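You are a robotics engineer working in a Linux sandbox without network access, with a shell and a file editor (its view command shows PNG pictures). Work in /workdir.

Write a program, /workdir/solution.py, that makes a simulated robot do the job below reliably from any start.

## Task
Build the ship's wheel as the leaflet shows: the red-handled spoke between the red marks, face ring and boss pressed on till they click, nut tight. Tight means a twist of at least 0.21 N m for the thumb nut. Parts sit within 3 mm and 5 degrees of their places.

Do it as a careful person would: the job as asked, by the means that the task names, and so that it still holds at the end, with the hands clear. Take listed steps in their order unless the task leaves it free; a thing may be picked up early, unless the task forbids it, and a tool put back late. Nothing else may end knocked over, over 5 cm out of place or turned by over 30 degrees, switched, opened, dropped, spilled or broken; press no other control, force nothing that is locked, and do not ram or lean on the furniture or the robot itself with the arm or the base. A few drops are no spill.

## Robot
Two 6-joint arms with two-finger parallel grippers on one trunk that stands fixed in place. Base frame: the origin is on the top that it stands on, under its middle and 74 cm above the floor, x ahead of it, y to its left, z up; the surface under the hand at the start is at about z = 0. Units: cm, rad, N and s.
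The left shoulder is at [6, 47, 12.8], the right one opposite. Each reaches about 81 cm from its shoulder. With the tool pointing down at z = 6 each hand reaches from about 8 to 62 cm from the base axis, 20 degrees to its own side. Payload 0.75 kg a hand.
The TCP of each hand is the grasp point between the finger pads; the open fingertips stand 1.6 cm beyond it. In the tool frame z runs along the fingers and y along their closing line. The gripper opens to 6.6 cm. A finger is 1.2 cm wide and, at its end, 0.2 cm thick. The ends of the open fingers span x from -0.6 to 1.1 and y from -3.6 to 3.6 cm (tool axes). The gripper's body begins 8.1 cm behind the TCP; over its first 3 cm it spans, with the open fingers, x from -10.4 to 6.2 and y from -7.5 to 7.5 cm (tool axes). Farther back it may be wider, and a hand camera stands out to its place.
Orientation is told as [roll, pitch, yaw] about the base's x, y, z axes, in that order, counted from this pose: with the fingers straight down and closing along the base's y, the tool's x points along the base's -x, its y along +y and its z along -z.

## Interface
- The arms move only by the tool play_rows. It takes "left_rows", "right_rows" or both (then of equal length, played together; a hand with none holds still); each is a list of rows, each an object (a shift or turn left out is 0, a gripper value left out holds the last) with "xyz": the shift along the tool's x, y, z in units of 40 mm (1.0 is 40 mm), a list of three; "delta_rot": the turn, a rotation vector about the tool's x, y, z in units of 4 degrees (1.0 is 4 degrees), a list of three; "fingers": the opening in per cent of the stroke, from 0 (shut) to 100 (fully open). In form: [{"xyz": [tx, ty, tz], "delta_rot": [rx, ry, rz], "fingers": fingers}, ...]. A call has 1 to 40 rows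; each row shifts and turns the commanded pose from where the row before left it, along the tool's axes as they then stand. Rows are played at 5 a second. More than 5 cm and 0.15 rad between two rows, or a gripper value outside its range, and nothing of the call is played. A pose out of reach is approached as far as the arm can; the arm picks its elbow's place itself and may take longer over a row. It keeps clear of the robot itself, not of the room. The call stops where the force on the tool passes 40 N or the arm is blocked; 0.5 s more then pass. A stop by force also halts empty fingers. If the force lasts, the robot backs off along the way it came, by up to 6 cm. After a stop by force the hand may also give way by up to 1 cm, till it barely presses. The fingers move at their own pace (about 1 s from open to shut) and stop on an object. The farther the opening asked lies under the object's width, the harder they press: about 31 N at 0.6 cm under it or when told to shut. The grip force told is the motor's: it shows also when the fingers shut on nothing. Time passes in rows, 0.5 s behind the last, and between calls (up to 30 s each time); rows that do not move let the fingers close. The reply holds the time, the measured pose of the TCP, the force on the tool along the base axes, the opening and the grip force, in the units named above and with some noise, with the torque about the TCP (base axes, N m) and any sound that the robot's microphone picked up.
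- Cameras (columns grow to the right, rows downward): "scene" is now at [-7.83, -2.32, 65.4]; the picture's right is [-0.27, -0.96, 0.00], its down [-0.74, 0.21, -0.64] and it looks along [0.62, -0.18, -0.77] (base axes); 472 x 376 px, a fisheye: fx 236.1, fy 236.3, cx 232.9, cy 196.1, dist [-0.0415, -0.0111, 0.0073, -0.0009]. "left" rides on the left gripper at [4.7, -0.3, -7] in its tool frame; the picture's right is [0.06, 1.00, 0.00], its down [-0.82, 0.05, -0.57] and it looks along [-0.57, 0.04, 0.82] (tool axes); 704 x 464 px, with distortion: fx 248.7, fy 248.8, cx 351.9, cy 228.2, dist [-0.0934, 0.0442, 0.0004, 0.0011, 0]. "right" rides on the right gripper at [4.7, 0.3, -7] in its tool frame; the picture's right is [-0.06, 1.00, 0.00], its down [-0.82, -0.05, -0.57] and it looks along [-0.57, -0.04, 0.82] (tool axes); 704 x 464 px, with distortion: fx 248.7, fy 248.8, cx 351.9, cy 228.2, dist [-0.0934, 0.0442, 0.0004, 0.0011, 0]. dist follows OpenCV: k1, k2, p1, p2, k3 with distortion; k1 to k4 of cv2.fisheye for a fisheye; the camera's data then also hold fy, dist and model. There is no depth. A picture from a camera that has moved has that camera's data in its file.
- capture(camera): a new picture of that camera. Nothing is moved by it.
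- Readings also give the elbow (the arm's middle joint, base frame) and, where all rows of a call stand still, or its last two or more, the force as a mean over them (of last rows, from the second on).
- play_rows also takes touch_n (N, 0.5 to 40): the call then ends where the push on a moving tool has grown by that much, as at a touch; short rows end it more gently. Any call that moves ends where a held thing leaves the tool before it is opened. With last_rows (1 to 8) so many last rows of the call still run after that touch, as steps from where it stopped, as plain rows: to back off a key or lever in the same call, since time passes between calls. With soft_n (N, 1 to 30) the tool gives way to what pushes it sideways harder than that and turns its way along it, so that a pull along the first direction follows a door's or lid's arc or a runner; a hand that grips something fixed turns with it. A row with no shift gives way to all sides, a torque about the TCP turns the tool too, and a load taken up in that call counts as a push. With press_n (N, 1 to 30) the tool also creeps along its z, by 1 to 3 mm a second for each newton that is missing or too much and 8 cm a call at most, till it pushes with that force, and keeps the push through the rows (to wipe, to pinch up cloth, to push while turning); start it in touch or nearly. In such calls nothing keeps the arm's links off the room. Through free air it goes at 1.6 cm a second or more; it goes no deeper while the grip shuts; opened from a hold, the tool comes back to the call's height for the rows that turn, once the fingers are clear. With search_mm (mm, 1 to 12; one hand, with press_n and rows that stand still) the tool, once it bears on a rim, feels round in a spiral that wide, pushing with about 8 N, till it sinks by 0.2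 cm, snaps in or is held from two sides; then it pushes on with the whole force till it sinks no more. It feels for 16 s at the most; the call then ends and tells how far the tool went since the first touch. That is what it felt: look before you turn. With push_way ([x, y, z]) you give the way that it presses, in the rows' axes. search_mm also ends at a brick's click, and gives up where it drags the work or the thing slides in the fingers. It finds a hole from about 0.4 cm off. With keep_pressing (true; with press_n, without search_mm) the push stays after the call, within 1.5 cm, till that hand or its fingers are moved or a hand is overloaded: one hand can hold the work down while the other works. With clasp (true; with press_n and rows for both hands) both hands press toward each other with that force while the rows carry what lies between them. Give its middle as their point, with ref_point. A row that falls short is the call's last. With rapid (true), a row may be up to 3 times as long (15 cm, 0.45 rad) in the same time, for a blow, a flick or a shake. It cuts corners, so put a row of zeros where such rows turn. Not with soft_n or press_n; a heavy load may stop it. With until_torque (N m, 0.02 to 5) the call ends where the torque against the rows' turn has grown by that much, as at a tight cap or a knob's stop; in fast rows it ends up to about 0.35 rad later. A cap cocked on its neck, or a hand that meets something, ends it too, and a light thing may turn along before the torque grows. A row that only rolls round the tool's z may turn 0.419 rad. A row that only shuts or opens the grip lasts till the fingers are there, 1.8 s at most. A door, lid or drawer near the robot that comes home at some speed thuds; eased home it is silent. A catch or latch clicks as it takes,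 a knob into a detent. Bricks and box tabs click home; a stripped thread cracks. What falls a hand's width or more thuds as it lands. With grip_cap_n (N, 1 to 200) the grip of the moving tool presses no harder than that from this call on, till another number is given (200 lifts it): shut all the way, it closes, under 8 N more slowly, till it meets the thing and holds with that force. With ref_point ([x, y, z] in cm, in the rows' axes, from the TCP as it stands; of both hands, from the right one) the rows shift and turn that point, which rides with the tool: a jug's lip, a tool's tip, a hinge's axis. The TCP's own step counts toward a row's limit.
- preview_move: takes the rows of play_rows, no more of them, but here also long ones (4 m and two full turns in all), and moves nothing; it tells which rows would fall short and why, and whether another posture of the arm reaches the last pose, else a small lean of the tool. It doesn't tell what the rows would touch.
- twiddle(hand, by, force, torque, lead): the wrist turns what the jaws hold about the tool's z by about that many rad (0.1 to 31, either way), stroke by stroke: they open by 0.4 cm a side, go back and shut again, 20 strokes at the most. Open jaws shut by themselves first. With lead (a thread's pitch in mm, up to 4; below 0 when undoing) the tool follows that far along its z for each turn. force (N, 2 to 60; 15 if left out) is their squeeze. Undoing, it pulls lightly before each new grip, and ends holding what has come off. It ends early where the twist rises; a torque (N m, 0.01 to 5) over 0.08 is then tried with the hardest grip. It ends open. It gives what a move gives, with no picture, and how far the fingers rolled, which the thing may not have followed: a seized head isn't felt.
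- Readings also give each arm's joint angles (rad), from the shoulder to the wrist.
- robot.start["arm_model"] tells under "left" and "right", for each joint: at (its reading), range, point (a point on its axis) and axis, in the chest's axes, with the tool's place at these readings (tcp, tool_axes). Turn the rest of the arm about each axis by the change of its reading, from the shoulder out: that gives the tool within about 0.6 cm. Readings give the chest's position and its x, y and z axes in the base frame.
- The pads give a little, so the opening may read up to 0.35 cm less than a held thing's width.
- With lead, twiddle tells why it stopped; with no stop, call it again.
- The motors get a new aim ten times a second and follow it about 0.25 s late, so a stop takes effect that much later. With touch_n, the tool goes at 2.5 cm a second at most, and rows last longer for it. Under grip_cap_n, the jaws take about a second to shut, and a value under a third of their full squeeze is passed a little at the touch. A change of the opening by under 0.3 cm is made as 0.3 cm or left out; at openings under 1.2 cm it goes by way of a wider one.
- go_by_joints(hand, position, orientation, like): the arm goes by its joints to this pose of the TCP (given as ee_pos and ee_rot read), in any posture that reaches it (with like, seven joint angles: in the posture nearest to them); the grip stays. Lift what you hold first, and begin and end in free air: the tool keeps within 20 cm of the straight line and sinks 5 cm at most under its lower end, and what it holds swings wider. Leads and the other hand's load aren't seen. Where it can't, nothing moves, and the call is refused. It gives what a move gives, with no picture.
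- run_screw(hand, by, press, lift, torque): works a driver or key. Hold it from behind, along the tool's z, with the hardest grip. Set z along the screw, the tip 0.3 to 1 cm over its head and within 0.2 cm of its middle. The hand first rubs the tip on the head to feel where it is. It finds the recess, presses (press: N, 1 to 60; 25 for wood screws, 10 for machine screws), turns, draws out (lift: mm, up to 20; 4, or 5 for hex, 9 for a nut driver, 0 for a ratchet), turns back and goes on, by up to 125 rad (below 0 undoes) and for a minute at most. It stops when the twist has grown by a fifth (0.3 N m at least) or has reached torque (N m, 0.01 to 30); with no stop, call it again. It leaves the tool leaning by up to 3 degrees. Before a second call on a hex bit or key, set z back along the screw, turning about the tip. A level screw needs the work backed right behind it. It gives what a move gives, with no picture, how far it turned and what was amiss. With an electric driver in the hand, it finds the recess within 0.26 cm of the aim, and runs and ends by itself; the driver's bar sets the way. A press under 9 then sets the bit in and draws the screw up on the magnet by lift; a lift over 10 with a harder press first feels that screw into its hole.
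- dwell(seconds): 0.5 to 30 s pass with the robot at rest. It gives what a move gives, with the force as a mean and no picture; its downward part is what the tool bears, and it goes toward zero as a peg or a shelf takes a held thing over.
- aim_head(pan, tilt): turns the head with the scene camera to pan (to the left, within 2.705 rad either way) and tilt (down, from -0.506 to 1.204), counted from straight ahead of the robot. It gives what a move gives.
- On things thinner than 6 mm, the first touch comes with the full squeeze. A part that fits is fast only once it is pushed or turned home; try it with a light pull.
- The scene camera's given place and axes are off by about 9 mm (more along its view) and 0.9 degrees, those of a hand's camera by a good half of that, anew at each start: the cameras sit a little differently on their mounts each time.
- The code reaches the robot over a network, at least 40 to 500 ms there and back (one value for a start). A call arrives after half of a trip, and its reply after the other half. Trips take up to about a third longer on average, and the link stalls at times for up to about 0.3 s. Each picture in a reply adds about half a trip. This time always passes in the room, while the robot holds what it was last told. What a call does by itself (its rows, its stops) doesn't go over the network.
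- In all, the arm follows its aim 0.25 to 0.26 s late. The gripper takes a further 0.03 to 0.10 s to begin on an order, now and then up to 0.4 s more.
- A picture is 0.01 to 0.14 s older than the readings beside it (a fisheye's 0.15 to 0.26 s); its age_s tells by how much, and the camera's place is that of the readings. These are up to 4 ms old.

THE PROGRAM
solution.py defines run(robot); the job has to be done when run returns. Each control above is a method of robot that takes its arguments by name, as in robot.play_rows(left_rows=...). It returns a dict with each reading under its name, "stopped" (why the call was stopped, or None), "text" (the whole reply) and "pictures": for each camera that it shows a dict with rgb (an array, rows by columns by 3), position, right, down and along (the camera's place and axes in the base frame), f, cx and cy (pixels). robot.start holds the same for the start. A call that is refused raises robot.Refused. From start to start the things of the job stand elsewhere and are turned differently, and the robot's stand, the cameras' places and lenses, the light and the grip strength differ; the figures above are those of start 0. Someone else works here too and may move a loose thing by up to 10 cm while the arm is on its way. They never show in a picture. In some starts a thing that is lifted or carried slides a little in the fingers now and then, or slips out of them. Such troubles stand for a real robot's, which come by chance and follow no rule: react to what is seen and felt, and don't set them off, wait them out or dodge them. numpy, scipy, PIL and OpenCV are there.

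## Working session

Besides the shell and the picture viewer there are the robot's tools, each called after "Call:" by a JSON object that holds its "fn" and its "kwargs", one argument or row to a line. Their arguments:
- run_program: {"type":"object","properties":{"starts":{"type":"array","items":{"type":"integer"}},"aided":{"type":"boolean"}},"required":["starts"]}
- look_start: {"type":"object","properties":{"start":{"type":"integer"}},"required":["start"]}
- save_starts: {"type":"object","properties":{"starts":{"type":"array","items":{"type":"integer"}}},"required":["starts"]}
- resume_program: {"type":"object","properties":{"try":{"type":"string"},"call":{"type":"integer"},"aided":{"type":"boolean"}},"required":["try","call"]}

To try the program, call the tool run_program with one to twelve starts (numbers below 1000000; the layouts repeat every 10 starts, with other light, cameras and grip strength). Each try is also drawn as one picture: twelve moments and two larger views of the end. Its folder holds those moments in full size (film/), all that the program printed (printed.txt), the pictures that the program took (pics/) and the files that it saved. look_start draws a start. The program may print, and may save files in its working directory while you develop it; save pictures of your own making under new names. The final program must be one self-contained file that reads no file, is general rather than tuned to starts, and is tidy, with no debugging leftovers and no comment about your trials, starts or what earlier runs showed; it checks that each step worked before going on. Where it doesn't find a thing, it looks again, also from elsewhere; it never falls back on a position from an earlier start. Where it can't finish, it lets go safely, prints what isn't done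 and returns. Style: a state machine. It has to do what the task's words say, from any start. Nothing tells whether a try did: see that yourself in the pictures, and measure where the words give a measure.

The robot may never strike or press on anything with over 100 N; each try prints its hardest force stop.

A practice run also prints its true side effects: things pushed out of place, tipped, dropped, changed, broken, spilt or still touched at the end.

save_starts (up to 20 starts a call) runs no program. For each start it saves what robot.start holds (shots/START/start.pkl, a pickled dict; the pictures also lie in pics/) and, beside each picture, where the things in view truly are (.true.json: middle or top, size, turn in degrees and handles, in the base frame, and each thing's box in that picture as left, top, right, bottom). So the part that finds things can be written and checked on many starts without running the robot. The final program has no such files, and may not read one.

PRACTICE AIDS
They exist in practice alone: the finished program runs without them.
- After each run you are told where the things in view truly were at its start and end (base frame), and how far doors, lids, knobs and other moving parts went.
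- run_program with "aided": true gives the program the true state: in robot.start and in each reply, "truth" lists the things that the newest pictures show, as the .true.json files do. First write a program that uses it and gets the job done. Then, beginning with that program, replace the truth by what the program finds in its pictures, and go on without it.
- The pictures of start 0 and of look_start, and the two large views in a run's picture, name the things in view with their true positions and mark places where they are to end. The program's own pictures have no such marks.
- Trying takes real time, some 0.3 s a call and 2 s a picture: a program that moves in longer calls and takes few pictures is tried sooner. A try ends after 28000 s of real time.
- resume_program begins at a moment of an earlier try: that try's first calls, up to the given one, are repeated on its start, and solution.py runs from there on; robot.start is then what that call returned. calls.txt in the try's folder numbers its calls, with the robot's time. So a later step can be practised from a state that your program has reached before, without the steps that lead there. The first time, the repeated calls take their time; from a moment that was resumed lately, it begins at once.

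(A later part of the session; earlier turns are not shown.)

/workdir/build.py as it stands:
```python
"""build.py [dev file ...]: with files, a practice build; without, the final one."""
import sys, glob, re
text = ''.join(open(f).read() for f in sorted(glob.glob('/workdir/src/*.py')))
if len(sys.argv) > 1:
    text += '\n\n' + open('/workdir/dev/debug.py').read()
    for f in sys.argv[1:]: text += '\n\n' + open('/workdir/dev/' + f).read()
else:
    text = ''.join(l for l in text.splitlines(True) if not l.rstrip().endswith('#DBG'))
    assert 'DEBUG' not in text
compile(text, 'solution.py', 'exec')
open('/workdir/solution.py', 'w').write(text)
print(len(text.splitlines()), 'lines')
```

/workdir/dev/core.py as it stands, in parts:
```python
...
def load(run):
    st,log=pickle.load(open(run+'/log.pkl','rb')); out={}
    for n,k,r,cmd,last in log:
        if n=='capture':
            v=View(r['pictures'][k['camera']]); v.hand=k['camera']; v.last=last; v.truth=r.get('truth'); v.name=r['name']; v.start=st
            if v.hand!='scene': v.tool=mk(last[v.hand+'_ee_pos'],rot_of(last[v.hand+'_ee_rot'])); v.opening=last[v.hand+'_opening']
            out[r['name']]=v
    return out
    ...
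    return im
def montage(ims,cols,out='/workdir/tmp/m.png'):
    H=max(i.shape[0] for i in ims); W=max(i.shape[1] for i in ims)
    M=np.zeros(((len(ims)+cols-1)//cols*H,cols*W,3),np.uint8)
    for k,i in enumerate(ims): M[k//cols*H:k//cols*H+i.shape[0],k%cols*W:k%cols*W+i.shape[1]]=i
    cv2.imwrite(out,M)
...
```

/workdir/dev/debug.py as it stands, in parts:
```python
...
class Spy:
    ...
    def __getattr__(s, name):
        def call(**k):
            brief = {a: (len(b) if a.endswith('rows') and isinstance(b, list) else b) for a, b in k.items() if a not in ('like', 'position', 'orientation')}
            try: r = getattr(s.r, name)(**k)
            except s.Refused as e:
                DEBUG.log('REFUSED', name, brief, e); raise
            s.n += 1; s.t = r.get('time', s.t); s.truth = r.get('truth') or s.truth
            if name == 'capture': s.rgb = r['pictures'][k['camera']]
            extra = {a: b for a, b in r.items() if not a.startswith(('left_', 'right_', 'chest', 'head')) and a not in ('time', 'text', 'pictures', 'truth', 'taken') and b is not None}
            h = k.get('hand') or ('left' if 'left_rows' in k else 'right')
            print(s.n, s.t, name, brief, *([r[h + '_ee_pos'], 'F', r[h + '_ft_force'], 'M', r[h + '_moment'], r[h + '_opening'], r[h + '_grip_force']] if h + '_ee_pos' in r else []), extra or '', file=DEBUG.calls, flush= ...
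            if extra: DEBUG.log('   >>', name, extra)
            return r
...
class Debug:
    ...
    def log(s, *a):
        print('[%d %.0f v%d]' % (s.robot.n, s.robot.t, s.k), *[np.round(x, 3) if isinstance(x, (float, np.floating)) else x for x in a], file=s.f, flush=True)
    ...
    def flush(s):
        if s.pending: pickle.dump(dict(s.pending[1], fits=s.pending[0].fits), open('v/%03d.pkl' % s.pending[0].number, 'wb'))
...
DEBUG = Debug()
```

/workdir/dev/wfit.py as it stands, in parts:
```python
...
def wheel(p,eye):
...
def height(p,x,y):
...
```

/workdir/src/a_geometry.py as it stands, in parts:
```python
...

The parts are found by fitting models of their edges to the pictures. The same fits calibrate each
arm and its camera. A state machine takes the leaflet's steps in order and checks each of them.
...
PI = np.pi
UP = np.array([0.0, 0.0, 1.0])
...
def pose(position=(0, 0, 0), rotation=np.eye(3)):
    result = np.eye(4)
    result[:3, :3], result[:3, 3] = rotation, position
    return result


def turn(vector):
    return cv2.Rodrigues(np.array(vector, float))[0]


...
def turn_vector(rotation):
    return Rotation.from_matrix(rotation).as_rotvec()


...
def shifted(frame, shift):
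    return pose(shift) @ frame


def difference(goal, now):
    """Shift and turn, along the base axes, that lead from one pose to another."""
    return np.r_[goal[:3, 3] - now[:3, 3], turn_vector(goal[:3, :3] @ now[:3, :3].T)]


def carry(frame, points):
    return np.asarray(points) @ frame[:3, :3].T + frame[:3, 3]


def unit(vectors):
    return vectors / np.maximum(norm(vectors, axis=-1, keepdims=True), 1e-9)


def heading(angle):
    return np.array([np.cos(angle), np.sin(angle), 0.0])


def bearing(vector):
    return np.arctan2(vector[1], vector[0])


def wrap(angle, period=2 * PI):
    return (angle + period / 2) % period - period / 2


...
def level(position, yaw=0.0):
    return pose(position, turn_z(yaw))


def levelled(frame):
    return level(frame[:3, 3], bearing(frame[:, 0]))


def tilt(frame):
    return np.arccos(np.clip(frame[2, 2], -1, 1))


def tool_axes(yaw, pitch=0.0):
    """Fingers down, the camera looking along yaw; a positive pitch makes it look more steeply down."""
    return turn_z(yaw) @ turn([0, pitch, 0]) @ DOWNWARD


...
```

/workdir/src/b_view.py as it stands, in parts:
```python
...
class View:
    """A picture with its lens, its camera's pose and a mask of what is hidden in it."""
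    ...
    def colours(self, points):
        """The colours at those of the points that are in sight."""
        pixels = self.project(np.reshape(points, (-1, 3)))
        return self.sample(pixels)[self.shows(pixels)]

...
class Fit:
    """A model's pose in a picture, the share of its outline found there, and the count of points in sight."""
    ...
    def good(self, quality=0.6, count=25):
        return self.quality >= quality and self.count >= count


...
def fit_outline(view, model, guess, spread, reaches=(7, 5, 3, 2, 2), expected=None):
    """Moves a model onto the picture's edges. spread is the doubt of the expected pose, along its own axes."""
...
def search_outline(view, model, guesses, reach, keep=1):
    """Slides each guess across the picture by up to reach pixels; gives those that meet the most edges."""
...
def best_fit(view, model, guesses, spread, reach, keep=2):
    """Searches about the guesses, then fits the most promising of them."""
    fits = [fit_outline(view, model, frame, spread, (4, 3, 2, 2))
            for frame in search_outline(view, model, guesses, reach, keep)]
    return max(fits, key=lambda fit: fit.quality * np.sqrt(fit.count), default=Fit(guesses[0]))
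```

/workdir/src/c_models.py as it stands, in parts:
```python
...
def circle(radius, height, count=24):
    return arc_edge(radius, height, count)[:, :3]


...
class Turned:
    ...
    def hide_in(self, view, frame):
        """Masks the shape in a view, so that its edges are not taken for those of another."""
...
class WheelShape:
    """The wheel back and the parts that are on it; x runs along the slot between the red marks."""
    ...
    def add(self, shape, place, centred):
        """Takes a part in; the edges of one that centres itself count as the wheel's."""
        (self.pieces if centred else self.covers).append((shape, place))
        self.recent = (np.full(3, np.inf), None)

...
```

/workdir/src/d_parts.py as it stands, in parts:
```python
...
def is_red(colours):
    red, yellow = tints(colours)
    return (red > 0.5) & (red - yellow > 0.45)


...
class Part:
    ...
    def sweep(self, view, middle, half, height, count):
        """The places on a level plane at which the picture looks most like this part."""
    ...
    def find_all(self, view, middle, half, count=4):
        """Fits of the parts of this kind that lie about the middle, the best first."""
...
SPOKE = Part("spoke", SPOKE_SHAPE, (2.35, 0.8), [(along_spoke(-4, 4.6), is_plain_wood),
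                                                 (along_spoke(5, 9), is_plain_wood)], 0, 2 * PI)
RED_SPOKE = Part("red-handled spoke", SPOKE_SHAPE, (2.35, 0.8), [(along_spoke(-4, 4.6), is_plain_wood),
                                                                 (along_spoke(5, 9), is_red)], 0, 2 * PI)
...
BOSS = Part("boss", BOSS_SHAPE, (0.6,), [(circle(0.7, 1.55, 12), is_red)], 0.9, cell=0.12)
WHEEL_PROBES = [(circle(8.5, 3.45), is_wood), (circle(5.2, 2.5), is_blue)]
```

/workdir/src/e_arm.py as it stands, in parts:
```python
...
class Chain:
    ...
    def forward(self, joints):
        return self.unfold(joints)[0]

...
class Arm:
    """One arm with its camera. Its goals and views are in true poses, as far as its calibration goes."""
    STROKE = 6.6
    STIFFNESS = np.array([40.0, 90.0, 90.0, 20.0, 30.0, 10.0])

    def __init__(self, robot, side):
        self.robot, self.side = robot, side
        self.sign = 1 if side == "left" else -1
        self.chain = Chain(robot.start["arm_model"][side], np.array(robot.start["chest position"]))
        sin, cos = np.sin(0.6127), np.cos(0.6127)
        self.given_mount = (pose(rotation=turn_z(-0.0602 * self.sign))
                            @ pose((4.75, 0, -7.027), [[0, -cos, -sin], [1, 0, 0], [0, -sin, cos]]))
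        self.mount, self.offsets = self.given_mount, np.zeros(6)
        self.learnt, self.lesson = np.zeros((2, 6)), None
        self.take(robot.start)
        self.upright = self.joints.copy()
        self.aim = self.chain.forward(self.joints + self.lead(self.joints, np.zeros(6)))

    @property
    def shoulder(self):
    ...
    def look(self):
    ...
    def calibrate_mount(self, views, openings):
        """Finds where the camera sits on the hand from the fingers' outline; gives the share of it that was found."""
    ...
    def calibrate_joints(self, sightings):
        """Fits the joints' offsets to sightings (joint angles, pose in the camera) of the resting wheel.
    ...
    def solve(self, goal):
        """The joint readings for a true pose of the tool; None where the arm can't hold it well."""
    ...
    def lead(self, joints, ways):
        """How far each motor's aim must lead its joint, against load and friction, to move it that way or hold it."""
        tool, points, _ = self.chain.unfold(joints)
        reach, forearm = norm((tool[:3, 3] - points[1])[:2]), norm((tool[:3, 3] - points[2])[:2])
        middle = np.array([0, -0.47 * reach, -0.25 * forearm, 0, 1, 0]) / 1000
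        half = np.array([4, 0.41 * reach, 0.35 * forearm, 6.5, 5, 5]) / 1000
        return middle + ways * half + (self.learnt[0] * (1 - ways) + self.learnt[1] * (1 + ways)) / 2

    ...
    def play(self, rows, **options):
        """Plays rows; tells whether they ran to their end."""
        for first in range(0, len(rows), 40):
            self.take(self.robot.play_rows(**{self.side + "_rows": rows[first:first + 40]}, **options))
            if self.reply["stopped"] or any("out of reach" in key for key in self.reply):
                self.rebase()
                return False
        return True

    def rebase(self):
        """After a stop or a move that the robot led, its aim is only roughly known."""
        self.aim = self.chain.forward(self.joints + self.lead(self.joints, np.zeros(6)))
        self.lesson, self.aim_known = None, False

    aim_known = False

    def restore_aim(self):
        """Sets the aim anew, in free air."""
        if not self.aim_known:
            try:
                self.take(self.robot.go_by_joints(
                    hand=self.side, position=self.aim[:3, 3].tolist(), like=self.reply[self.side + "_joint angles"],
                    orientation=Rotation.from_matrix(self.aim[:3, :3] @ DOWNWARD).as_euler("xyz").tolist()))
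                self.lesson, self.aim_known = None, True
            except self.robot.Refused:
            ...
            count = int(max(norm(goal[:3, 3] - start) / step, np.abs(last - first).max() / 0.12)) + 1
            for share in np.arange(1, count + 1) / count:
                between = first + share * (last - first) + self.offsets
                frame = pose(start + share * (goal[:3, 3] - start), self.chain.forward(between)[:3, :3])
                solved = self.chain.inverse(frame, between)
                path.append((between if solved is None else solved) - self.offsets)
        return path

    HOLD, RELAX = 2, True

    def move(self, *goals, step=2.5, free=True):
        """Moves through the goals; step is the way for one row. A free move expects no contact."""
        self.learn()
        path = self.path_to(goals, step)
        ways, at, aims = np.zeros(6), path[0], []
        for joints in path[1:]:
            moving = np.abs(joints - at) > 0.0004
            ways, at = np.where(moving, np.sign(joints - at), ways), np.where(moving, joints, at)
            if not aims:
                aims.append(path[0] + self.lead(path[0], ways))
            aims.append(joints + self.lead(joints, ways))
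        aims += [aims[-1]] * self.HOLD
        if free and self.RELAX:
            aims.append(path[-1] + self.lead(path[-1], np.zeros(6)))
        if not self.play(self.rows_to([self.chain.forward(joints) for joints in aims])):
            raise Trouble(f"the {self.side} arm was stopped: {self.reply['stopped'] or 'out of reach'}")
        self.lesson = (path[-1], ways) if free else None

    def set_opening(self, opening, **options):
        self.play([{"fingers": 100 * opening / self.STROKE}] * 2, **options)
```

```bash
cd /workdir/runs/007_start10; cat log.txt; head -20 lessons.txt
```

```text
[2 4 v0]    >> play_rows {"left joints allow a turn about the tool's z of": [4.363, -1.571]}
[3 6 v0]    >> play_rows {"left joints allow a turn about the tool's z of": [4.363, -1.571]}
[4 6 v0]    >> play_rows {"left joints allow a turn about the tool's z of": [4.363, -1.571]}
[5 8 v0]    >> play_rows {"left joints allow a turn about the tool's z of": [4.363, -1.571]}
[6 9 v0]    >> play_rows {"left joints allow a turn about the tool's z of": [4.363, -1.571]}
[7 11 v0]    >> play_rows {"left joints allow a turn about the tool's z of": [4.363, -1.571]}
[7 11 v0] 0 de [ 3.135 -0.691  2.164 -0.001 -1.463 -2.871] dtau [-0.303 -0.196  0.281 -0.068  0.363  0.03 ] dF [-0.2  1.7  0.5] K -96.793
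[8 12 v0]    >> play_rows {"left joints allow a turn about the tool's z of": [4.363, -1.571]}
[9 13 v0]    >> play_rows {"left joints allow a turn about the tool's z of": [4.363, -1.571]}
[10 14 v0]    >> play_rows {"left joints allow a turn about the tool's z of": [4.363, -1.571]}
[11 16 v0]    >> play_rows {"left joints allow a turn about the tool's z of": [4.363, -1.571]}
[11 16 v0] 1 de [ 0.433 23.801 -2.358 -1.273  4.402  0.61 ] dtau [ 0.182 -1.641 -0.615  0.087  0.504  0.011] dF [-0.8  0.8  3.9] K -68.961
[12 17 v0]    >> play_rows {"left joints allow a turn about the tool's z of": [4.363, -1.571]}
[13 18 v0]    >> play_rows {"left joints allow a turn about the tool's z of": [4.363, -1.571]}
[14 19 v0]    >> play_rows {"left joints allow a turn about the tool's z of": [4.363, -1.571]}
[15 21 v0]    >> play_rows {"left joints allow a turn about the tool's z of": [4.363, -1.571]}
[15 21 v0] 2 de [ 0.081  0.4    0.545  1.096  5.13  -0.035] dtau [-0.282 -1.138 -2.434 -0.18  -1.486 -0.06 ] dF [ 3.8 -6.5  2.2] K -4463.612
[16 22 v0]    >> play_rows {"left joints allow a turn about the tool's z of": [4.363, -1.571]}
[17 24 v0]    >> play_rows {"left joints allow a turn about the tool's z of": [4.363, -1.571]}
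[18 24 v0]    >> play_rows {"left joints allow a turn about the tool's z of": [4.363, -1.571]}
[19 26 v0]    >> play_rows {"left joints allow a turn about the tool's z of": [4.363, -1.571]}
[19 26 v0] 3 de [-0.215 -1.558  7.981  5.729 -4.713  0.07 ] dtau [ 0.156  0.07   0.281  0.029  0.101 -0.01 ] dF [-0.8  1.  -0.4] K 4.977
[20 27 v0]    >> play_rows {"left joints allow a turn about the tool's z of": [4.363, -1.571]}
[21 29 v0]    >> play_rows {"left joints allow a turn about the tool's z of": [4.363, -1.571]}
[22 30 v0]    >> play_rows {"left joints allow a turn about the tool's z of": [4.363, -1.571]}
[23 31 v0]    >> play_rows {"left joints allow a turn about the tool's z of": [4.363, -1.571]}
[23 31 v0] 4 de [-0.097  0.255 -2.107 -0.     7.853 -0.095] dtau [-0.416 -1.069 -1.902 -0.17  -0.997  0.01 ] dF [ 3.1 -4.7  2.3] K -126.93
[24 32 v0]    >> play_rows {"left joints allow a turn about the tool's z of": [4.363, -1.571]}
[25 34 v0]    >> play_rows {"left joints allow a turn about the tool's z of": [4.363, -1.571]}
[26 35 v0]    >> play_rows {"left joints allow a turn about the tool's z of": [4.363, -1.571]}
[27 36 v0]    >> play_rows {"left joints allow a turn about the tool's z of": [4.363, -1.571]}
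[27 36 v0] 5 de [-0.097  0.309 -1.861  0.     1.552  5.905] dtau [-0.501  0.248  0.55  -0.21   0.332 -0.01 ] dF [ 0.2  2.  -0.5] K -1.692
[28 39 v0]    >> play_rows {"left joints allow a turn about the tool's z of": [5.061, -1.047]}
[30 41 v1]    >> play_rows {"left joints allow a turn about the tool's z of": [5.061, -1.047]}
[32 43 v2]    >> play_rows {"left joints allow a turn about the tool's z of": [5.061, -1.047]}
[35 47 v4] 2 True [ 0.1 -1.2  2.1] [ 2.  -0.2  0.3] [-0.5 -0.3 -0.6] creep [ 0.3 -0.2  0.4]
[36 50 v4]    >> play_rows {"left joints allow a turn about the tool's z of": [4.189, -1.745]}
[38 52 v5]    >> play_rows {"left joints allow a turn about the tool's z of": [4.189, -1.745]}
[40 54 v6]    >> play_rows {"left joints allow a turn about the tool's z of": [4.189, -1.745]}
[43 58 v8] 2 True [-0.3 -0.4 -0.4] [0.2 1.1 0.8] [-0.5  0.   0.1] creep [-0.1  0.1  0.2]
[44 61 v8]    >> play_rows {"left joints allow a turn about the tool's z of": [4.363, -1.571]}
[46 63 v9]    >> play_rows {"left joints allow a turn about the tool's z of": [4.363, -1.571]}
[48 65 v10]    >> play_rows {"left joints allow a turn about the tool's z of": [4.363, -1.571]}
[51 69 v12] 2 True [ 0.6 -0.4 -1.9] [-0.3  0.3 -0.1] [0.6 0.1 0.2] creep [ 0.2  0.1 -0. ]
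[52 72 v12]    >> play_rows {"left joints allow a turn about the tool's z of": [4.363, -1.745]}
[54 74 v13]    >> play_rows {"left joints allow a turn about the tool's z of": [4.363, -1.745]}
[56 76 v14]    >> play_rows {"left joints allow a turn about the tool's z of": [4.363, -1.745]}
[59 80 v16] 2 True [-1.6  0.8  1.4] [-0.6  0.1 -1.7] [ 0.7 -0.3 -0.4] creep [ 0.1 -0.   0.4]
[60 82 v16]    >> play_rows {"left joints allow a turn about the tool's z of": [4.014, -1.92]}
[62 83 v17]    >> play_rows {"left joints allow a turn about the tool's z of": [4.014, -1.92]}
[64 85 v18]    >> play_rows {"left joints allow a turn about the tool's z of": [4.014, -1.92]}
[67 89 v20] 0 True [-1.3 -1.6 -3.4] [ 0.3 -0.5  1.3] [ 0.4  0.6 -0.5] creep [-0.1  0.1  0.1]
[68 92 v20]    >> play_rows {"left joints allow a turn about the tool's z of": [5.061, -0.873]}
[70 94 v21]    >> play_rows {"left joints allow a turn about the tool's z of": [5.061, -0.873]}
[72 95 v22]    >> play_rows {"left joints allow a turn about the tool's z of": [5.061, -0.873]}
[75 99 v24] 0 True [ 1.8 -0.3  2.4] [-0.8  0.5  1.9] [-0.2 -0.3 -1.3] creep [-0.2 -0.6  0.8]
[76 102 v24]    >> play_rows {"left joints allow a turn about the tool's z of": [4.014, -2.094]}
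[78 104 v25]    >> play_rows {"left joints allow a turn about the tool's z of": [4.014, -2.094]}
[80 106 v26]    >> play_rows {"left joints allow a turn about the tool's z of": [4.014, -2.094]}
[83 110 v28] 0 True [-0.1  0.3  1.9] [ 1.7 -0.8 -0. ] [-0.2  0.7 -0. ] creep [0.1 0.1 0.4]
[84 112 v28]    >> play_rows {"left joints allow a turn about the tool's z of": [3.84, -2.094]}
[86 114 v29]    >> play_rows {"left joints allow a turn about the tool's z of": [3.84, -2.094]}
[88 115 v30]    >> play_rows {"left joints allow a turn about the tool's z of": [3.84, -2.094]}
[91 119 v32] 0 True [-1.2  1.3  4. ] [ 0.1  0.7 -0.7] [ 0.5 -0.7  0.8] creep [-0.1 -0.2  1. ]
[92 123 v32]    >> play_rows {"left joints allow a turn about the tool's z of": [4.887, -1.047]}
[94 126 v33]    >> play_rows {"left joints allow a turn about the tool's z of": [4.887, -1.047]}
[96 128 v34]    >> play_rows {"left joints allow a turn about the tool's z of": [4.887, -1.047]}
[99 132 v36] 4 True [-1.7  0.6  2.2] [ 0.9 -1.  -2.7] [-0.1 -0.1  0.1] creep [ 0.1 -0.6  0.7]
[100 136 v36]    >> play_rows {"left joints allow a turn about the tool's z of": [3.84, -2.269]}
[102 139 v37]    >> play_rows {"left joints allow a turn about the tool's z of": [3.84, -2.269]}
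[104 141 v38]    >> play_rows {"left joints allow a turn about the tool's z of": [3.84, -2.269]}
[107 145 v40] 4 True [-0.6  0.2  0.6] [ 1.1 -0.7  0.4] [-0.1  0.2 -0.6] creep [ 0.  -0.1  0.5]
[108 148 v40]    >> play_rows {"left joints allow a turn about the tool's z of": [4.014, -2.094]}
[110 150 v41]    >> play_rows {"left joints allow a turn about the tool's z of": [4.014, -2.094]}
[112 153 v42]    >> play_rows {"left joints allow a turn about the tool's z of": [4.014, -2.094]}
[115 157 v44] 4 True [1.  0.3 1.3] [-0.5 -0.2 -0.2] [ 0.3 -0.3  0.7] creep [ 0.1 -0.1  0.9]
[116 160 v44]    >> play_rows {"left joints allow a turn about the tool's z of": [4.712, -1.222]}
[118 163 v45]    >> play_rows {"left joints allow a turn about the tool's z of": [4.712, -1.222]}
[120 165 v46]    >> play_rows {"left joints allow a turn about the tool's z of": [4.712, -1.222]}
[123 169 v48] 4 True [-1.3  0.7  0.1] [-0.4 -0.7 -0.3] [-0.7 -0.   0.1] creep [-0.2 -0.4  0.8]
[124 172 v48]    >> play_rows {"left joints allow a turn about the tool's z of": [4.887, -1.222]}
[126 173 v49]    >> play_rows {"left joints allow a turn about the tool's z of": [4.887, -1.222]}
[128 175 v50]    >> play_rows {"left joints allow a turn about the tool's z of": [4.887, -1.222]}
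[131 179 v52] 2 False [-0.7 -0.1 -0.3] [-0.2 -0.1  0.3] [0.7 0.1 0.5] creep [-0.2 -0.2 -0.1]
[132 182 v52]    >> play_rows {"left joints allow a turn about the tool's z of": [3.84, -2.269]}
[134 184 v53]    >> play_rows {"left joints allow a turn about the tool's z of": [3.84, -2.269]}
[136 186 v54]    >> play_rows {"left joints allow a turn about the tool's z of": [3.84, -2.269]}
[139 190 v56] 2 False [ 0.2  1.7 -2.5] [-0.5 -0.9  2.2] [ 0.  -0.6  0.1] creep [ 0. -1.  0.]
[140 193 v56]    >> play_rows {"left joints allow a turn about the tool's z of": [4.189, -1.745]}
[142 194 v57]    >> play_rows {"left joints allow a turn about the tool's z of": [4.189, -1.745]}
[144 196 v58]    >> play_rows {"left joints allow a turn about the tool's z of": [4.189, -1.745]}
[147 200 v60] 2 False [ 1.1  0.  -0.1] [ 0.5 -0.  -0.2] [ 0.2  0.2 -0. ] creep [ 0.3 -0.4  0.3]
[148 203 v60]    >> play_rows {"left joints allow a turn about the tool's z of": [4.712, -1.222]}
[150 205 v61]    >> play_rows {"left joints allow a turn about the tool's z of": [4.712, -1.222]}
[152 206 v62]    >> play_rows {"left joints allow a turn about the tool's z of": [4.712, -1.222]}
[155 210 v64] 2 False [-0.3 -0.7 -0.3] [-0.3  0.  -1. ] [ 0.   0.4 -1.2] creep [0.4 0.4 0.8]
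27 l [ 1  1 -1  1 -1  1] [ 0.9  0.   3.3 -0.3 -1.4 -1. ] [-0.6  0.3 -1. ] [ 0.  0.  3.  0. -1.  0.  1.  0.  0. -0.  0. -1.]
29 l [-1 -1  1  0 -1  1] [ 0.4  0.2 -7.6  1.4  5.3  2.4] [ 0.1 -1.2  2.1] [ 0.  0.  3.  0.  3.  0.  1.  0. -6. -0.  0.  1.]
31 l [ 1  0 -1  1  1  1] [-2.5  0.3 -1.6 -2.7 -3.1 -5.8] [ 2.  -0.2  0.3] [ 0.  0.  1.  0.  3.  0. -1.  0. -6. -2. -2. -4.]
35 l [-1  0 -1 -1 -1 -1] [ 1.1  1.2  1.6  1.4 -1.   2.8] [-0.8 -0.1 -1. ] [ 1.  0.  3.  1.  2.  2. -1.  0. -6. -2. -2. -4.]
37 l [ 1  1 -1  1  1 -1] [ 1.9  1.5 -1.2 -2.7  0.1  1. ] [-0.3 -0.4 -0.4] [ 1.  0.  2.  1.  2.  3.  0.  1. -6. -5. -2. -4.]
39 l [ 1  1 -1 -1  0  1] [-3.8 -3.9  3.8  6.4  0.2  0.8] [0.2 1.1 0.8] [ 1.  0.  5.  6.  2.  3. -3. -2. -6. -5. -2. -3.]
43 l [-1 -1  1  1  0  1] [ 0.2 -0.1  0.6  1.7  0.1 -1.4] [-0.5 -0.  -0.1] [ 1.  0.  5.  6.  2.  3. -3. -2. -6. -3. -2. -4.]
45 l [-1  1 -1  1  1  1] [-0.5  3.7 -0.2 -0.6 -2.7  1.1] [ 0.6 -0.4 -1.9] [ 1.  0.  5.  6.  2.  3. -3.  1. -6. -4. -5. -3.]
47 l [-1  1  0 -1 -1  1] [-0.2 -1.7  3.3  1.2 -1.  -2.6] [-0.3  0.3 -0.1] [ 1.  0.  5.  7.  2.  3. -3. -0. -6. -4. -5. -5.]
51 l [ 0 -1  1  1 -1 -1] [ 0.2  1.7 -3.7 -2.7  3.  -2.7] [0.4 0.1 0.2] [ 1.  1.  5.  7.  4.  1. -3. -0. -9. -6. -5. -5.]
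53 l [-1 -1  1 -1 -1 -1] [ 2.  -6.   5.   1.   0.9  1.1] [-1.6  0.8  1.4] [ 2. -3.  5.  8.  5.  2. -3. -0. -5. -6. -5. -5.]
55 l [ 1 -1  1  1  1  1] [ 1.3  2.5  1.8 -0.3 -1.   1.5] [-0.6  0.1 -1.7] [ 2. -1.  5.  8.  5.  2. -2. -0. -3. -6. -5. -4.]
59 l [ 1  1  1  0 -1  1] [-0.7  1.8 -0.1 -0.7 -2.6 -0.2] [ 0.6 -0.3 -0.8] [ 2. -1.  5.  8.  3.  2. -2.  1. -3. -6. -5. -4.]
61 l [ 1  1 -1 -1  1 -1] [ 3.5 11.  -6.8  0.8  2.3  1.7] [-1.3 -1.6 -3.4] [ 2. -1. -1.  9.  3.  3.  0.  9. -3. -6. -4. -4.]
63 l [ 1  1 -1  1  1  1] [ 0.1 -0.5 -3.6 -0.4  1.9 -0.8] [ 0.3 -0.5  1.3] [ 2. -1. -4.  9.  3.  3.  1.  9. -3. -6. -2. -5.]
67 l [ 0 -1 -1 -1  1 -1] [ 0.2  0.8  0.9 -3.7  0.2 -0.3] [ 0.5  0.5 -0.6] [ 2. -1. -3.  6.  3.  3.  1.  9. -3. -6. -2. -5.]
69 l [-1  1 -1 -1  1  1] [-3.8 -4.  -0.9  2.2 -3.9  4. ] [ 1.8 -0.3  2.4] [-1. -1. -4.  7.  3.  3.  1.  6. -3. -6. -5. -2.]
71 l [-1 -1 -1  1 -1  1] [ 0.1 -3.7 -0.   2.   4.4 -0.9] [-0.8  0.5  1.9] [-1. -4. -4.  7.  6.  3.  1.  6. -3. -5. -5. -2.]
75 l [ 0 -1  0  1  1 -1] [-0.2  3.5  0.9 -0.1 -0.2 -0.8] [ 0.   0.2 -2.1] [-1. -1. -4.  7.  6.  2.  1.  6. -3. -5. -5. -2.]
77 l [-1 -1  1  0 -1 -1] [ 0.6 -5.6  3.2 -1.8 -2.2 -2.3] [-0.1  0.3  1.9] [-0. -5. -4.  7.  4.  0.  1.  6. -1. -5. -5. -2.]
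```

```bash
cd /workdir; python3 - <<'E'
s=open('dev/debug.py').read()
s=s.replace("a.startswith(('left_', 'right_', 'chest', 'head'))","a.startswith(('left_', 'right_', 'chest', 'head', 'left joints', 'right joints'))")
open('dev/debug.py','w').write(s)
s=open('src/e_arm.py').read()
s=s.replace("half = np.array([4, 0.41 * reach, 0.35 * forearm, 6.5, 5, 5]) / 1000","half = np.array([3, 0.41 * reach, 0.25 * forearm, 3, 2, 2.5]) / 1000")
s=s.replace("    STIFFNESS = np.array([40.0, 90.0, 90.0, 20.0, 30.0, 10.0])\n","    BODY = np.array([(x, y, -9) for x in (-10.4, -2, 6.2) for y in (-7.5, 0, 7.5)])\n")
s=s.replace("    HOLD, RELAX = 2, True\n\n","").replace("self.HOLD","2").replace("free and self.RELAX","free")
s=s.replace("    aim_known = False\n\n","").replace("        self.aim = self.chain.forward(self.joints + self.lead(self.joints, np.zeros(6)))\n\n    @property","        self.rebase()\n\n    @property")
s+='''
    def travel(self, goal, height=11.0):
        """Goes to a pose by way of the given height."""
        now = self.tool
        if now[2, 3] < height - 1 and self.solve(lifted(now, height)) is not None:
            self.move(lifted(now, height), step=1.5)
        self.restore_aim()
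        over = lifted(goal, height)
        self.move(*([over] if self.solve(over) is not None else []), goal)

    def settle(self, goal, tolerance=0.12):
        """Corrects what a move fell short, going by the readings."""
        for _ in range(3):
            if norm(difference(goal, self.tool)[:3]) > tolerance:
                self.move(goal)
'''
open('src/e_arm.py','w').write(s)
s=open('src/a_geometry.py').read()
s=s.replace('''def difference(''','''def lifted(frame, height):
    return shifted(frame, max(0, height - frame[2, 3]) * UP)


def difference(''')
open('src/a_geometry.py','w').write(s)
s=open('src/d_parts.py').read()
s=s.replace("WHEEL_PROBES = [(circle(8.5, 3.45), is_wood), (circle(5.2, 2.5), is_blue)]\n",'''

class Wheel(Part):
    """The wheel back, with what has been put on it."""
    MARKS = np.array([(x, y, 3.45) for x in (7.8, 8.5, 9.1) for y in (-1.7, -1.1, 1.1, 1.7)] + [(x, 0, 3.2) for x in (11, 12, 13)])

    def __init__(self):
        super().__init__("wheel back", WheelShape(), (0,), [(circle(8.5, 3.45), is_wood), (circle(5.2, 2.5), is_blue)],
                         3.45, cell=0.3)

    def follow(self, view, guess):
        """Fits the wheel near where it was."""
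        spread = (1, 1, 1, 0.05, 0.05, 0.05)
        fit = fit_outline(view, self.shape, guess, spread)
        if fit.good(0.7):
            return fit
        return max(fit, best_fit(view, self.shape, [guess], spread, 20), key=lambda one: one.quality)

    def find(self, view, middle):
        """Fits the wheel wherever it lies about the middle; the red marks or the red handle tell its turn."""
        middle = self.sweep(view, middle, 16, 0, 1)[0][:3, 3]
        guesses = [level(middle + height * UP, yaw) for yaw in np.arange(9) * PI / 36 for height in (-1.2, 0, 1.2)]
        fits = [fit_outline(view, self.shape, guess, (2, 2, 2, 0.1, 0.1, 0.1), (10, 8, 6, 4, 3, 2))
                for guess in search_outline(view, self.shape, guesses, 12, 4)]
        frame = max(fits, key=lambda one: one.quality, default=Fit(guesses[0])).pose
        turns = [frame @ level((0, 0, 0), k * PI / 4) for k in range(8)]
        red = [is_red(view.colours(carry(one, self.MARKS))).sum() for one in turns]
        return self.follow(view, turns[np.argmax(red)]) if max(red) >= 2 else Fit(frame)
''')
open('src/d_parts.py','w').write(s)
E
cat > dev/x2.py <<'E'
class Cell:
    def __init__(self, robot):
        self.robot = robot
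        self.left, self.right = Arm(robot, "left"), Arm(robot, "right")
        self.wheel = Wheel(); self.wheel_at = {}

    def clear(self, goal):
        body = carry(goal, Arm.BODY)
        return norm(body[:, :2], axis=1).min() > 6 and body[:, 2].min() > 7

    def viewpoint(self, arm, target, distance, yaw, pitch=0.25, sight=0.35):
        away = unit((target - arm.shoulder) * [1, 1, 0])
        for lean in (0, 0.15, 0.3, 0.45, 0.6):
            axes = turn(np.cross(away, UP) * lean) @ tool_axes(yaw, pitch)
            goal = pose(target - axes @ (distance * np.array([-np.sin(sight), 0, np.cos(sight)]) + arm.mount[:3, 3]), axes)
            if arm.solve(goal) is not None and self.clear(goal):
                return goal

    def park(self, arm):
        arm.travel(pose((26, 33 * arm.sign, 20), tool_axes(0)), 16)

    def setup(self, arms):
        scene = View(self.robot.start["pictures"]["scene"])
        middle = self.wheel.sweep(scene, (28, 0), 30, 0, 1)[0][:3, 3]; DEBUG.log('scene wheel', middle)
        self.park(self.left); self.park(self.right)
        for arm in arms:
            views, openings = [], []
            for opening in (6.6, 2.5):
                arm.set_opening(opening); views.append(arm.look()); openings.append(arm.opening)
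            DEBUG.log('mount', arm.calibrate_mount(views, openings), difference(arm.mount, arm.given_mount), openings)
            arm.set_opening(6.6); sightings = []; guess = None
            for yaw, distance in ((0, 26), (-1.5, 20), (-2.4, 16), (0.1, 14), (1.2, 18)):
                goal = self.viewpoint(arm, middle + 3 * UP, distance, yaw * arm.sign)
                if goal is None: DEBUG.log('no viewpoint', yaw); continue
                arm.travel(goal, 14); view = arm.look(); t0 = time.process_time()
                fit = self.wheel.find(view, middle); DEBUG.log('wheel', fit.quality, fit.count, fit.pose[:3, 3], np.degrees(bearing(fit.pose[:, 0])), np.degrees(tilt(fit.pose)), time.process_time() - t0)
                if fit.good():
                    sightings.append((view.joints, inv(view.pose) @ fit.pose)); worst = arm.calibrate_joints(sightings)
                    self.wheel_at[arm] = arm.tool @ arm.mount @ sightings[-1][1]; middle = self.wheel_at[arm][:3, 3]
            DEBUG.log('worst', worst)
            if arm is not arms[-1]: self.park(arm)

    def rel(self, a, b):
        d = inv(a) @ b; return np.r_[d[:3, 3] * 10, np.degrees(turn_vector(d[:3, :3]))].round(1)

    def spoke(self, k):
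        arm = self.left; part = RED_SPOKE if k == 0 else SPOKE
        place = level(5.33 * heading(k * PI / 4) + 2.83 * UP, k * PI / 4)
        arm.set_opening(6.6); target = np.array([31, 35, 2.])
        arm.travel(self.viewpoint(arm, target, 28, 0)); view = arm.look(); t0 = time.process_time()
        fits = part.find_all(view, target, 20, 8); DEBUG.log('found', [(f.quality.round(2), f.pose[:3, 3].round(1).tolist()) for f in fits], time.process_time() - t0)
        at = levelled(fits[0].pose); options = []
        for flip in (0, PI):
            for pitch in (0, .15, -.15, .3, -.3):
                axes = tool_axes(flip, pitch); G = pose(-0.8 * axes[:, 2], axes)
                goals = [shifted(f @ G, h * UP) for f in (at, self.wheel_at[arm] @ place) for h in (0, 6)]; qs = [arm.solve(g) for g in goals]
                if all(q is not None for q in qs) and all(self.clear(g) for g in goals):
                    options.append((abs(pitch) + 0.1 * (flip > 0) + max(0, .85 - min(q[2] for q in qs)), flip, pitch, G))
        _, flip, pitch, G = min(options, key=lambda o: o[0]); DEBUG.log('grasp', flip, pitch)
        arm.travel(shifted(at @ G, 4 * UP)); arm.set_opening(3.2)
        for i in range(3):
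            view = arm.look(); fit = part.fit(view, [at], (1, 1, .3, .001, .02, .1), 12); at = levelled(fit.pose)
            e = difference(shifted(at @ G, 4 * UP), arm.tool); DEBUG.log('hover', fit.quality, fit.count, fit.pose[:3, 3], np.degrees(bearing(at[:, 0])), e)
            if norm(e[:2]) < .25 and abs(e[5]) < .03: break
            arm.move(shifted(at @ G, 4 * UP))
        arm.move(at @ G, step=1); DEBUG.log('down', difference(at @ G, arm.tool)); arm.settle(at @ G); DEBUG.log('down', difference(at @ G, arm.tool))
        arm.set_opening(0); held = inv(arm.tool) @ at; DEBUG.log('closed', arm.opening, arm.reply['left_grip_force'], self.rel(inv(G), held))
        held[1, 3] = 0
        arm.move(shifted(arm.tool, 4 * UP), step=1); view = arm.look(); SP = (.3, .1, .15, .001, .05, .02)
        fit = fit_outline(view, part.shape, arm.tool @ held, SP); DEBUG.log('held', fit.quality, fit.count, self.rel(arm.tool @ held, fit.pose), arm.opening); held = inv(arm.tool) @ fit.pose
        def observe(tag):
            nonlocal held
            view = arm.look(); fit = fit_outline(view, part.shape, arm.tool @ held, SP); held = inv(arm.tool) @ fit.pose
            part.shape.hide_in(view, fit.pose); w = self.wheel.follow(view, self.wheel_at[arm])
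            DEBUG.log(tag, 'held', fit.quality, fit.count, self.rel(inv(G), held), 'wheel', w.quality, w.count, self.rel(self.wheel_at[arm], w.pose), 'off', self.rel(w.pose @ place, fit.pose))
            self.wheel_at[arm] = w.pose
            return self.rel(w.pose @ place, fit.pose)
        goal = lambda h: self.wheel_at[arm] @ shifted(place, h * UP) @ inv(held)
        arm.travel(goal(4))
        observe('high'); arm.move(goal(1.6), step=1)
        for i in range(4):
            e = observe('low')
            if norm(e[:2]) < .9 and abs(e[5]) < .8: break
            arm.move(goal(1.6))
        arm.move(goal(-.2), step=.5, free=False); observe('seat')
        arm.set_opening(2.8); arm.move(shifted(arm.tool, 4 * UP), step=1); view = arm.look()
        self.wheel.shape.add(part.shape, place, False); w = self.wheel.follow(view, self.wheel_at[arm]); fit = part.fit(view, [w.pose @ place], (1, 1, .3, .001, .05, .1), 8)
        DEBUG.log('CHECK', k, w.quality, fit.quality, self.rel(w.pose @ place, fit.pose), [(t['centre'], t['yaw'], t['tilt']) for t in DEBUG.robot.truth or [] if 'spoke' in t['name'] and t['centre'][1] < 18 or 'back' in t['name']])

def run(robot):
    robot = DEBUG.wrap(robot); c = Cell(robot)
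    try:
        c.setup([c.left])
        for k in range(8): c.spoke(k)
        c.park(c.left)
    finally: DEBUG.flush()
E
python3 build.py x2.py
cat > dev/show.py <<'E'
"""show.py RUN N [N ...] [-s scale] [-c cols] [-p]: views with their last fits"""
import sys, pickle, cv2, numpy as np, glob
a=sys.argv[1:]; opt={'-s':'1','-c':'2','-f':'3'}
for k in list(opt):
    if k in a: i=a.index(k); opt[k]=a[i+1]; del a[i:i+2]
run=glob.glob(f'/workdir/runs/{a[0]}*')[0] if '_' not in a[0] else glob.glob(f'/workdir/runs/{a[0].replace("_","_start")}')[0]
S=float(opt['-s']); ims=[]
for n in a[1:]:
    im=cv2.imread(f'{run}/v/{int(n):03d}.jpg'); d=pickle.load(open(f'{run}/v/{int(n):03d}.pkl','rb'))
    im=cv2.resize((255*(im/255.)**.8).astype(np.uint8),None,fx=S,fy=S,interpolation=cv2.INTER_CUBIC if S>1 else cv2.INTER_AREA)
    best={}
    for name,fr,uv,found in d['fits']:
        key=(name,)+tuple(np.round(fr[:2,3]/2.5))
        if key not in best or found.mean()>=best[key][1].mean()-.03: best[key]=(uv,found)
    for uv,found in sorted(best.values(),key=lambda b:-b[1].mean())[:int(opt['-f'])]:
        for p,f in zip(uv.astype(float),found): cv2.circle(im,tuple((((p+.5)*S-.5)*16).astype(int)),10,(0,255,0) if f else (255,0,255),-1,cv2.LINE_AA,4)
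    cv2.putText(im,n,(3,14),0,.5,(255,0,255),1); ims.append(im)
c=int(opt['-c']); H=max(i.shape[0] for i in ims); W=max(i.shape[1] for i in ims); M=np.zeros(((len(ims)+c-1)//c*H,c*W,3),np.uint8)
for k,i in enumerate(ims): M[k//c*H:k//c*H+i.shape[0],k%c*W:k%c*W+i.shape[1]]=i
cv2.imwrite('/workdir/tmp/m.png',M)
E
```

```text
1033 lines
```

Call:
{"fn": "run_program", "kwargs": {
  "starts": [10],
  "aided": true
}}

```text
start 10: the program ran to its end; ended at 446 s after 219 calls; force stops 0; side effects: none; picture: runs/008_start10/film.png
truly, at the start (base frame, cm): wheel back middle [21.1, -0.9, 3.1], turned 152.0 degrees; red handled spoke middle [30.1, 30.9, 2.3], turned -87.0 degrees; spoke middle [30.3, 27.1, 2.3], turned -87.0 degrees; spoke middle [30.5, 23.3, 2.3], turned -87.0 degrees; spoke middle [29.2, 49.8, 2.3], turned -87.0 degrees; spoke middle [29.4, 46.0, 2.3], turned -87.0 degrees; spoke middle [29.5, 42.3, 2.3], turned -87.0 degrees; spoke middle [29.7, 38.5, 2.3], turned -87.0 degrees; spoke middle [29.9, 34.7, 2.3], turned -87.0 degrees; hub plate middle [28.6, -31.7, 1.4], turned -88.0 degrees; face ring middle [27.1, -30.9, 2.2], turned 16.0 degrees; thumb nut middle [33.8, -47.0, 1.4], turned -88.0 degrees; red boss middle [24.9, -49.0, 1.8], turned 179.0 degrees; leaflet middle [55.0, -2.3, 13.3], turned -91.0 degrees; wheel parts board middle [29.3, 36.6, 1.3], turned -87.0 degrees; wheel parts board middle [28.8, -35.7, 0.8], turned -88.0 degrees
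truly, at the end (base frame, cm): wheel back middle [21.1, -0.9, 3.1], turned 152.0 degrees; red handled spoke middle [17.3, -8.0, 2.6], turned 152.0 degrees; spoke middle [14.2, 2.7, 2.6], turned 61.0 degrees; spoke middle [13.7, -3.2, 2.6], turned 107.0 degrees; spoke middle [24.9, 6.0, 2.6], turned -28.0 degrees; spoke middle [28.7, 1.3, 2.6], turned -73.0 degrees; spoke middle [23.3, -8.5, 2.6], turned -163.0 degrees; spoke middle [28.1, -4.8, 2.6], turned -118.0 degrees; spoke middle [18.9, 6.5, 2.6], turned 16.0 degrees; hub plate middle [28.6, -31.7, 1.4], turned -88.0 degrees; face ring middle [27.1, -30.9, 2.2], turned 16.0 degrees; thumb nut middle [33.8, -47.0, 1.4], turned -88.0 degrees; red boss middle [24.9, -49.0, 1.8], turned 179.0 degrees; wheel parts board middle [29.3, 36.5, 1.3], turned -87.0 degrees; wheel parts board middle [28.8, -35.7, 0.8], turned -88.0 degrees; leaflet middle [55.0, -2.3, 13.3], turned -91.0 degrees
```

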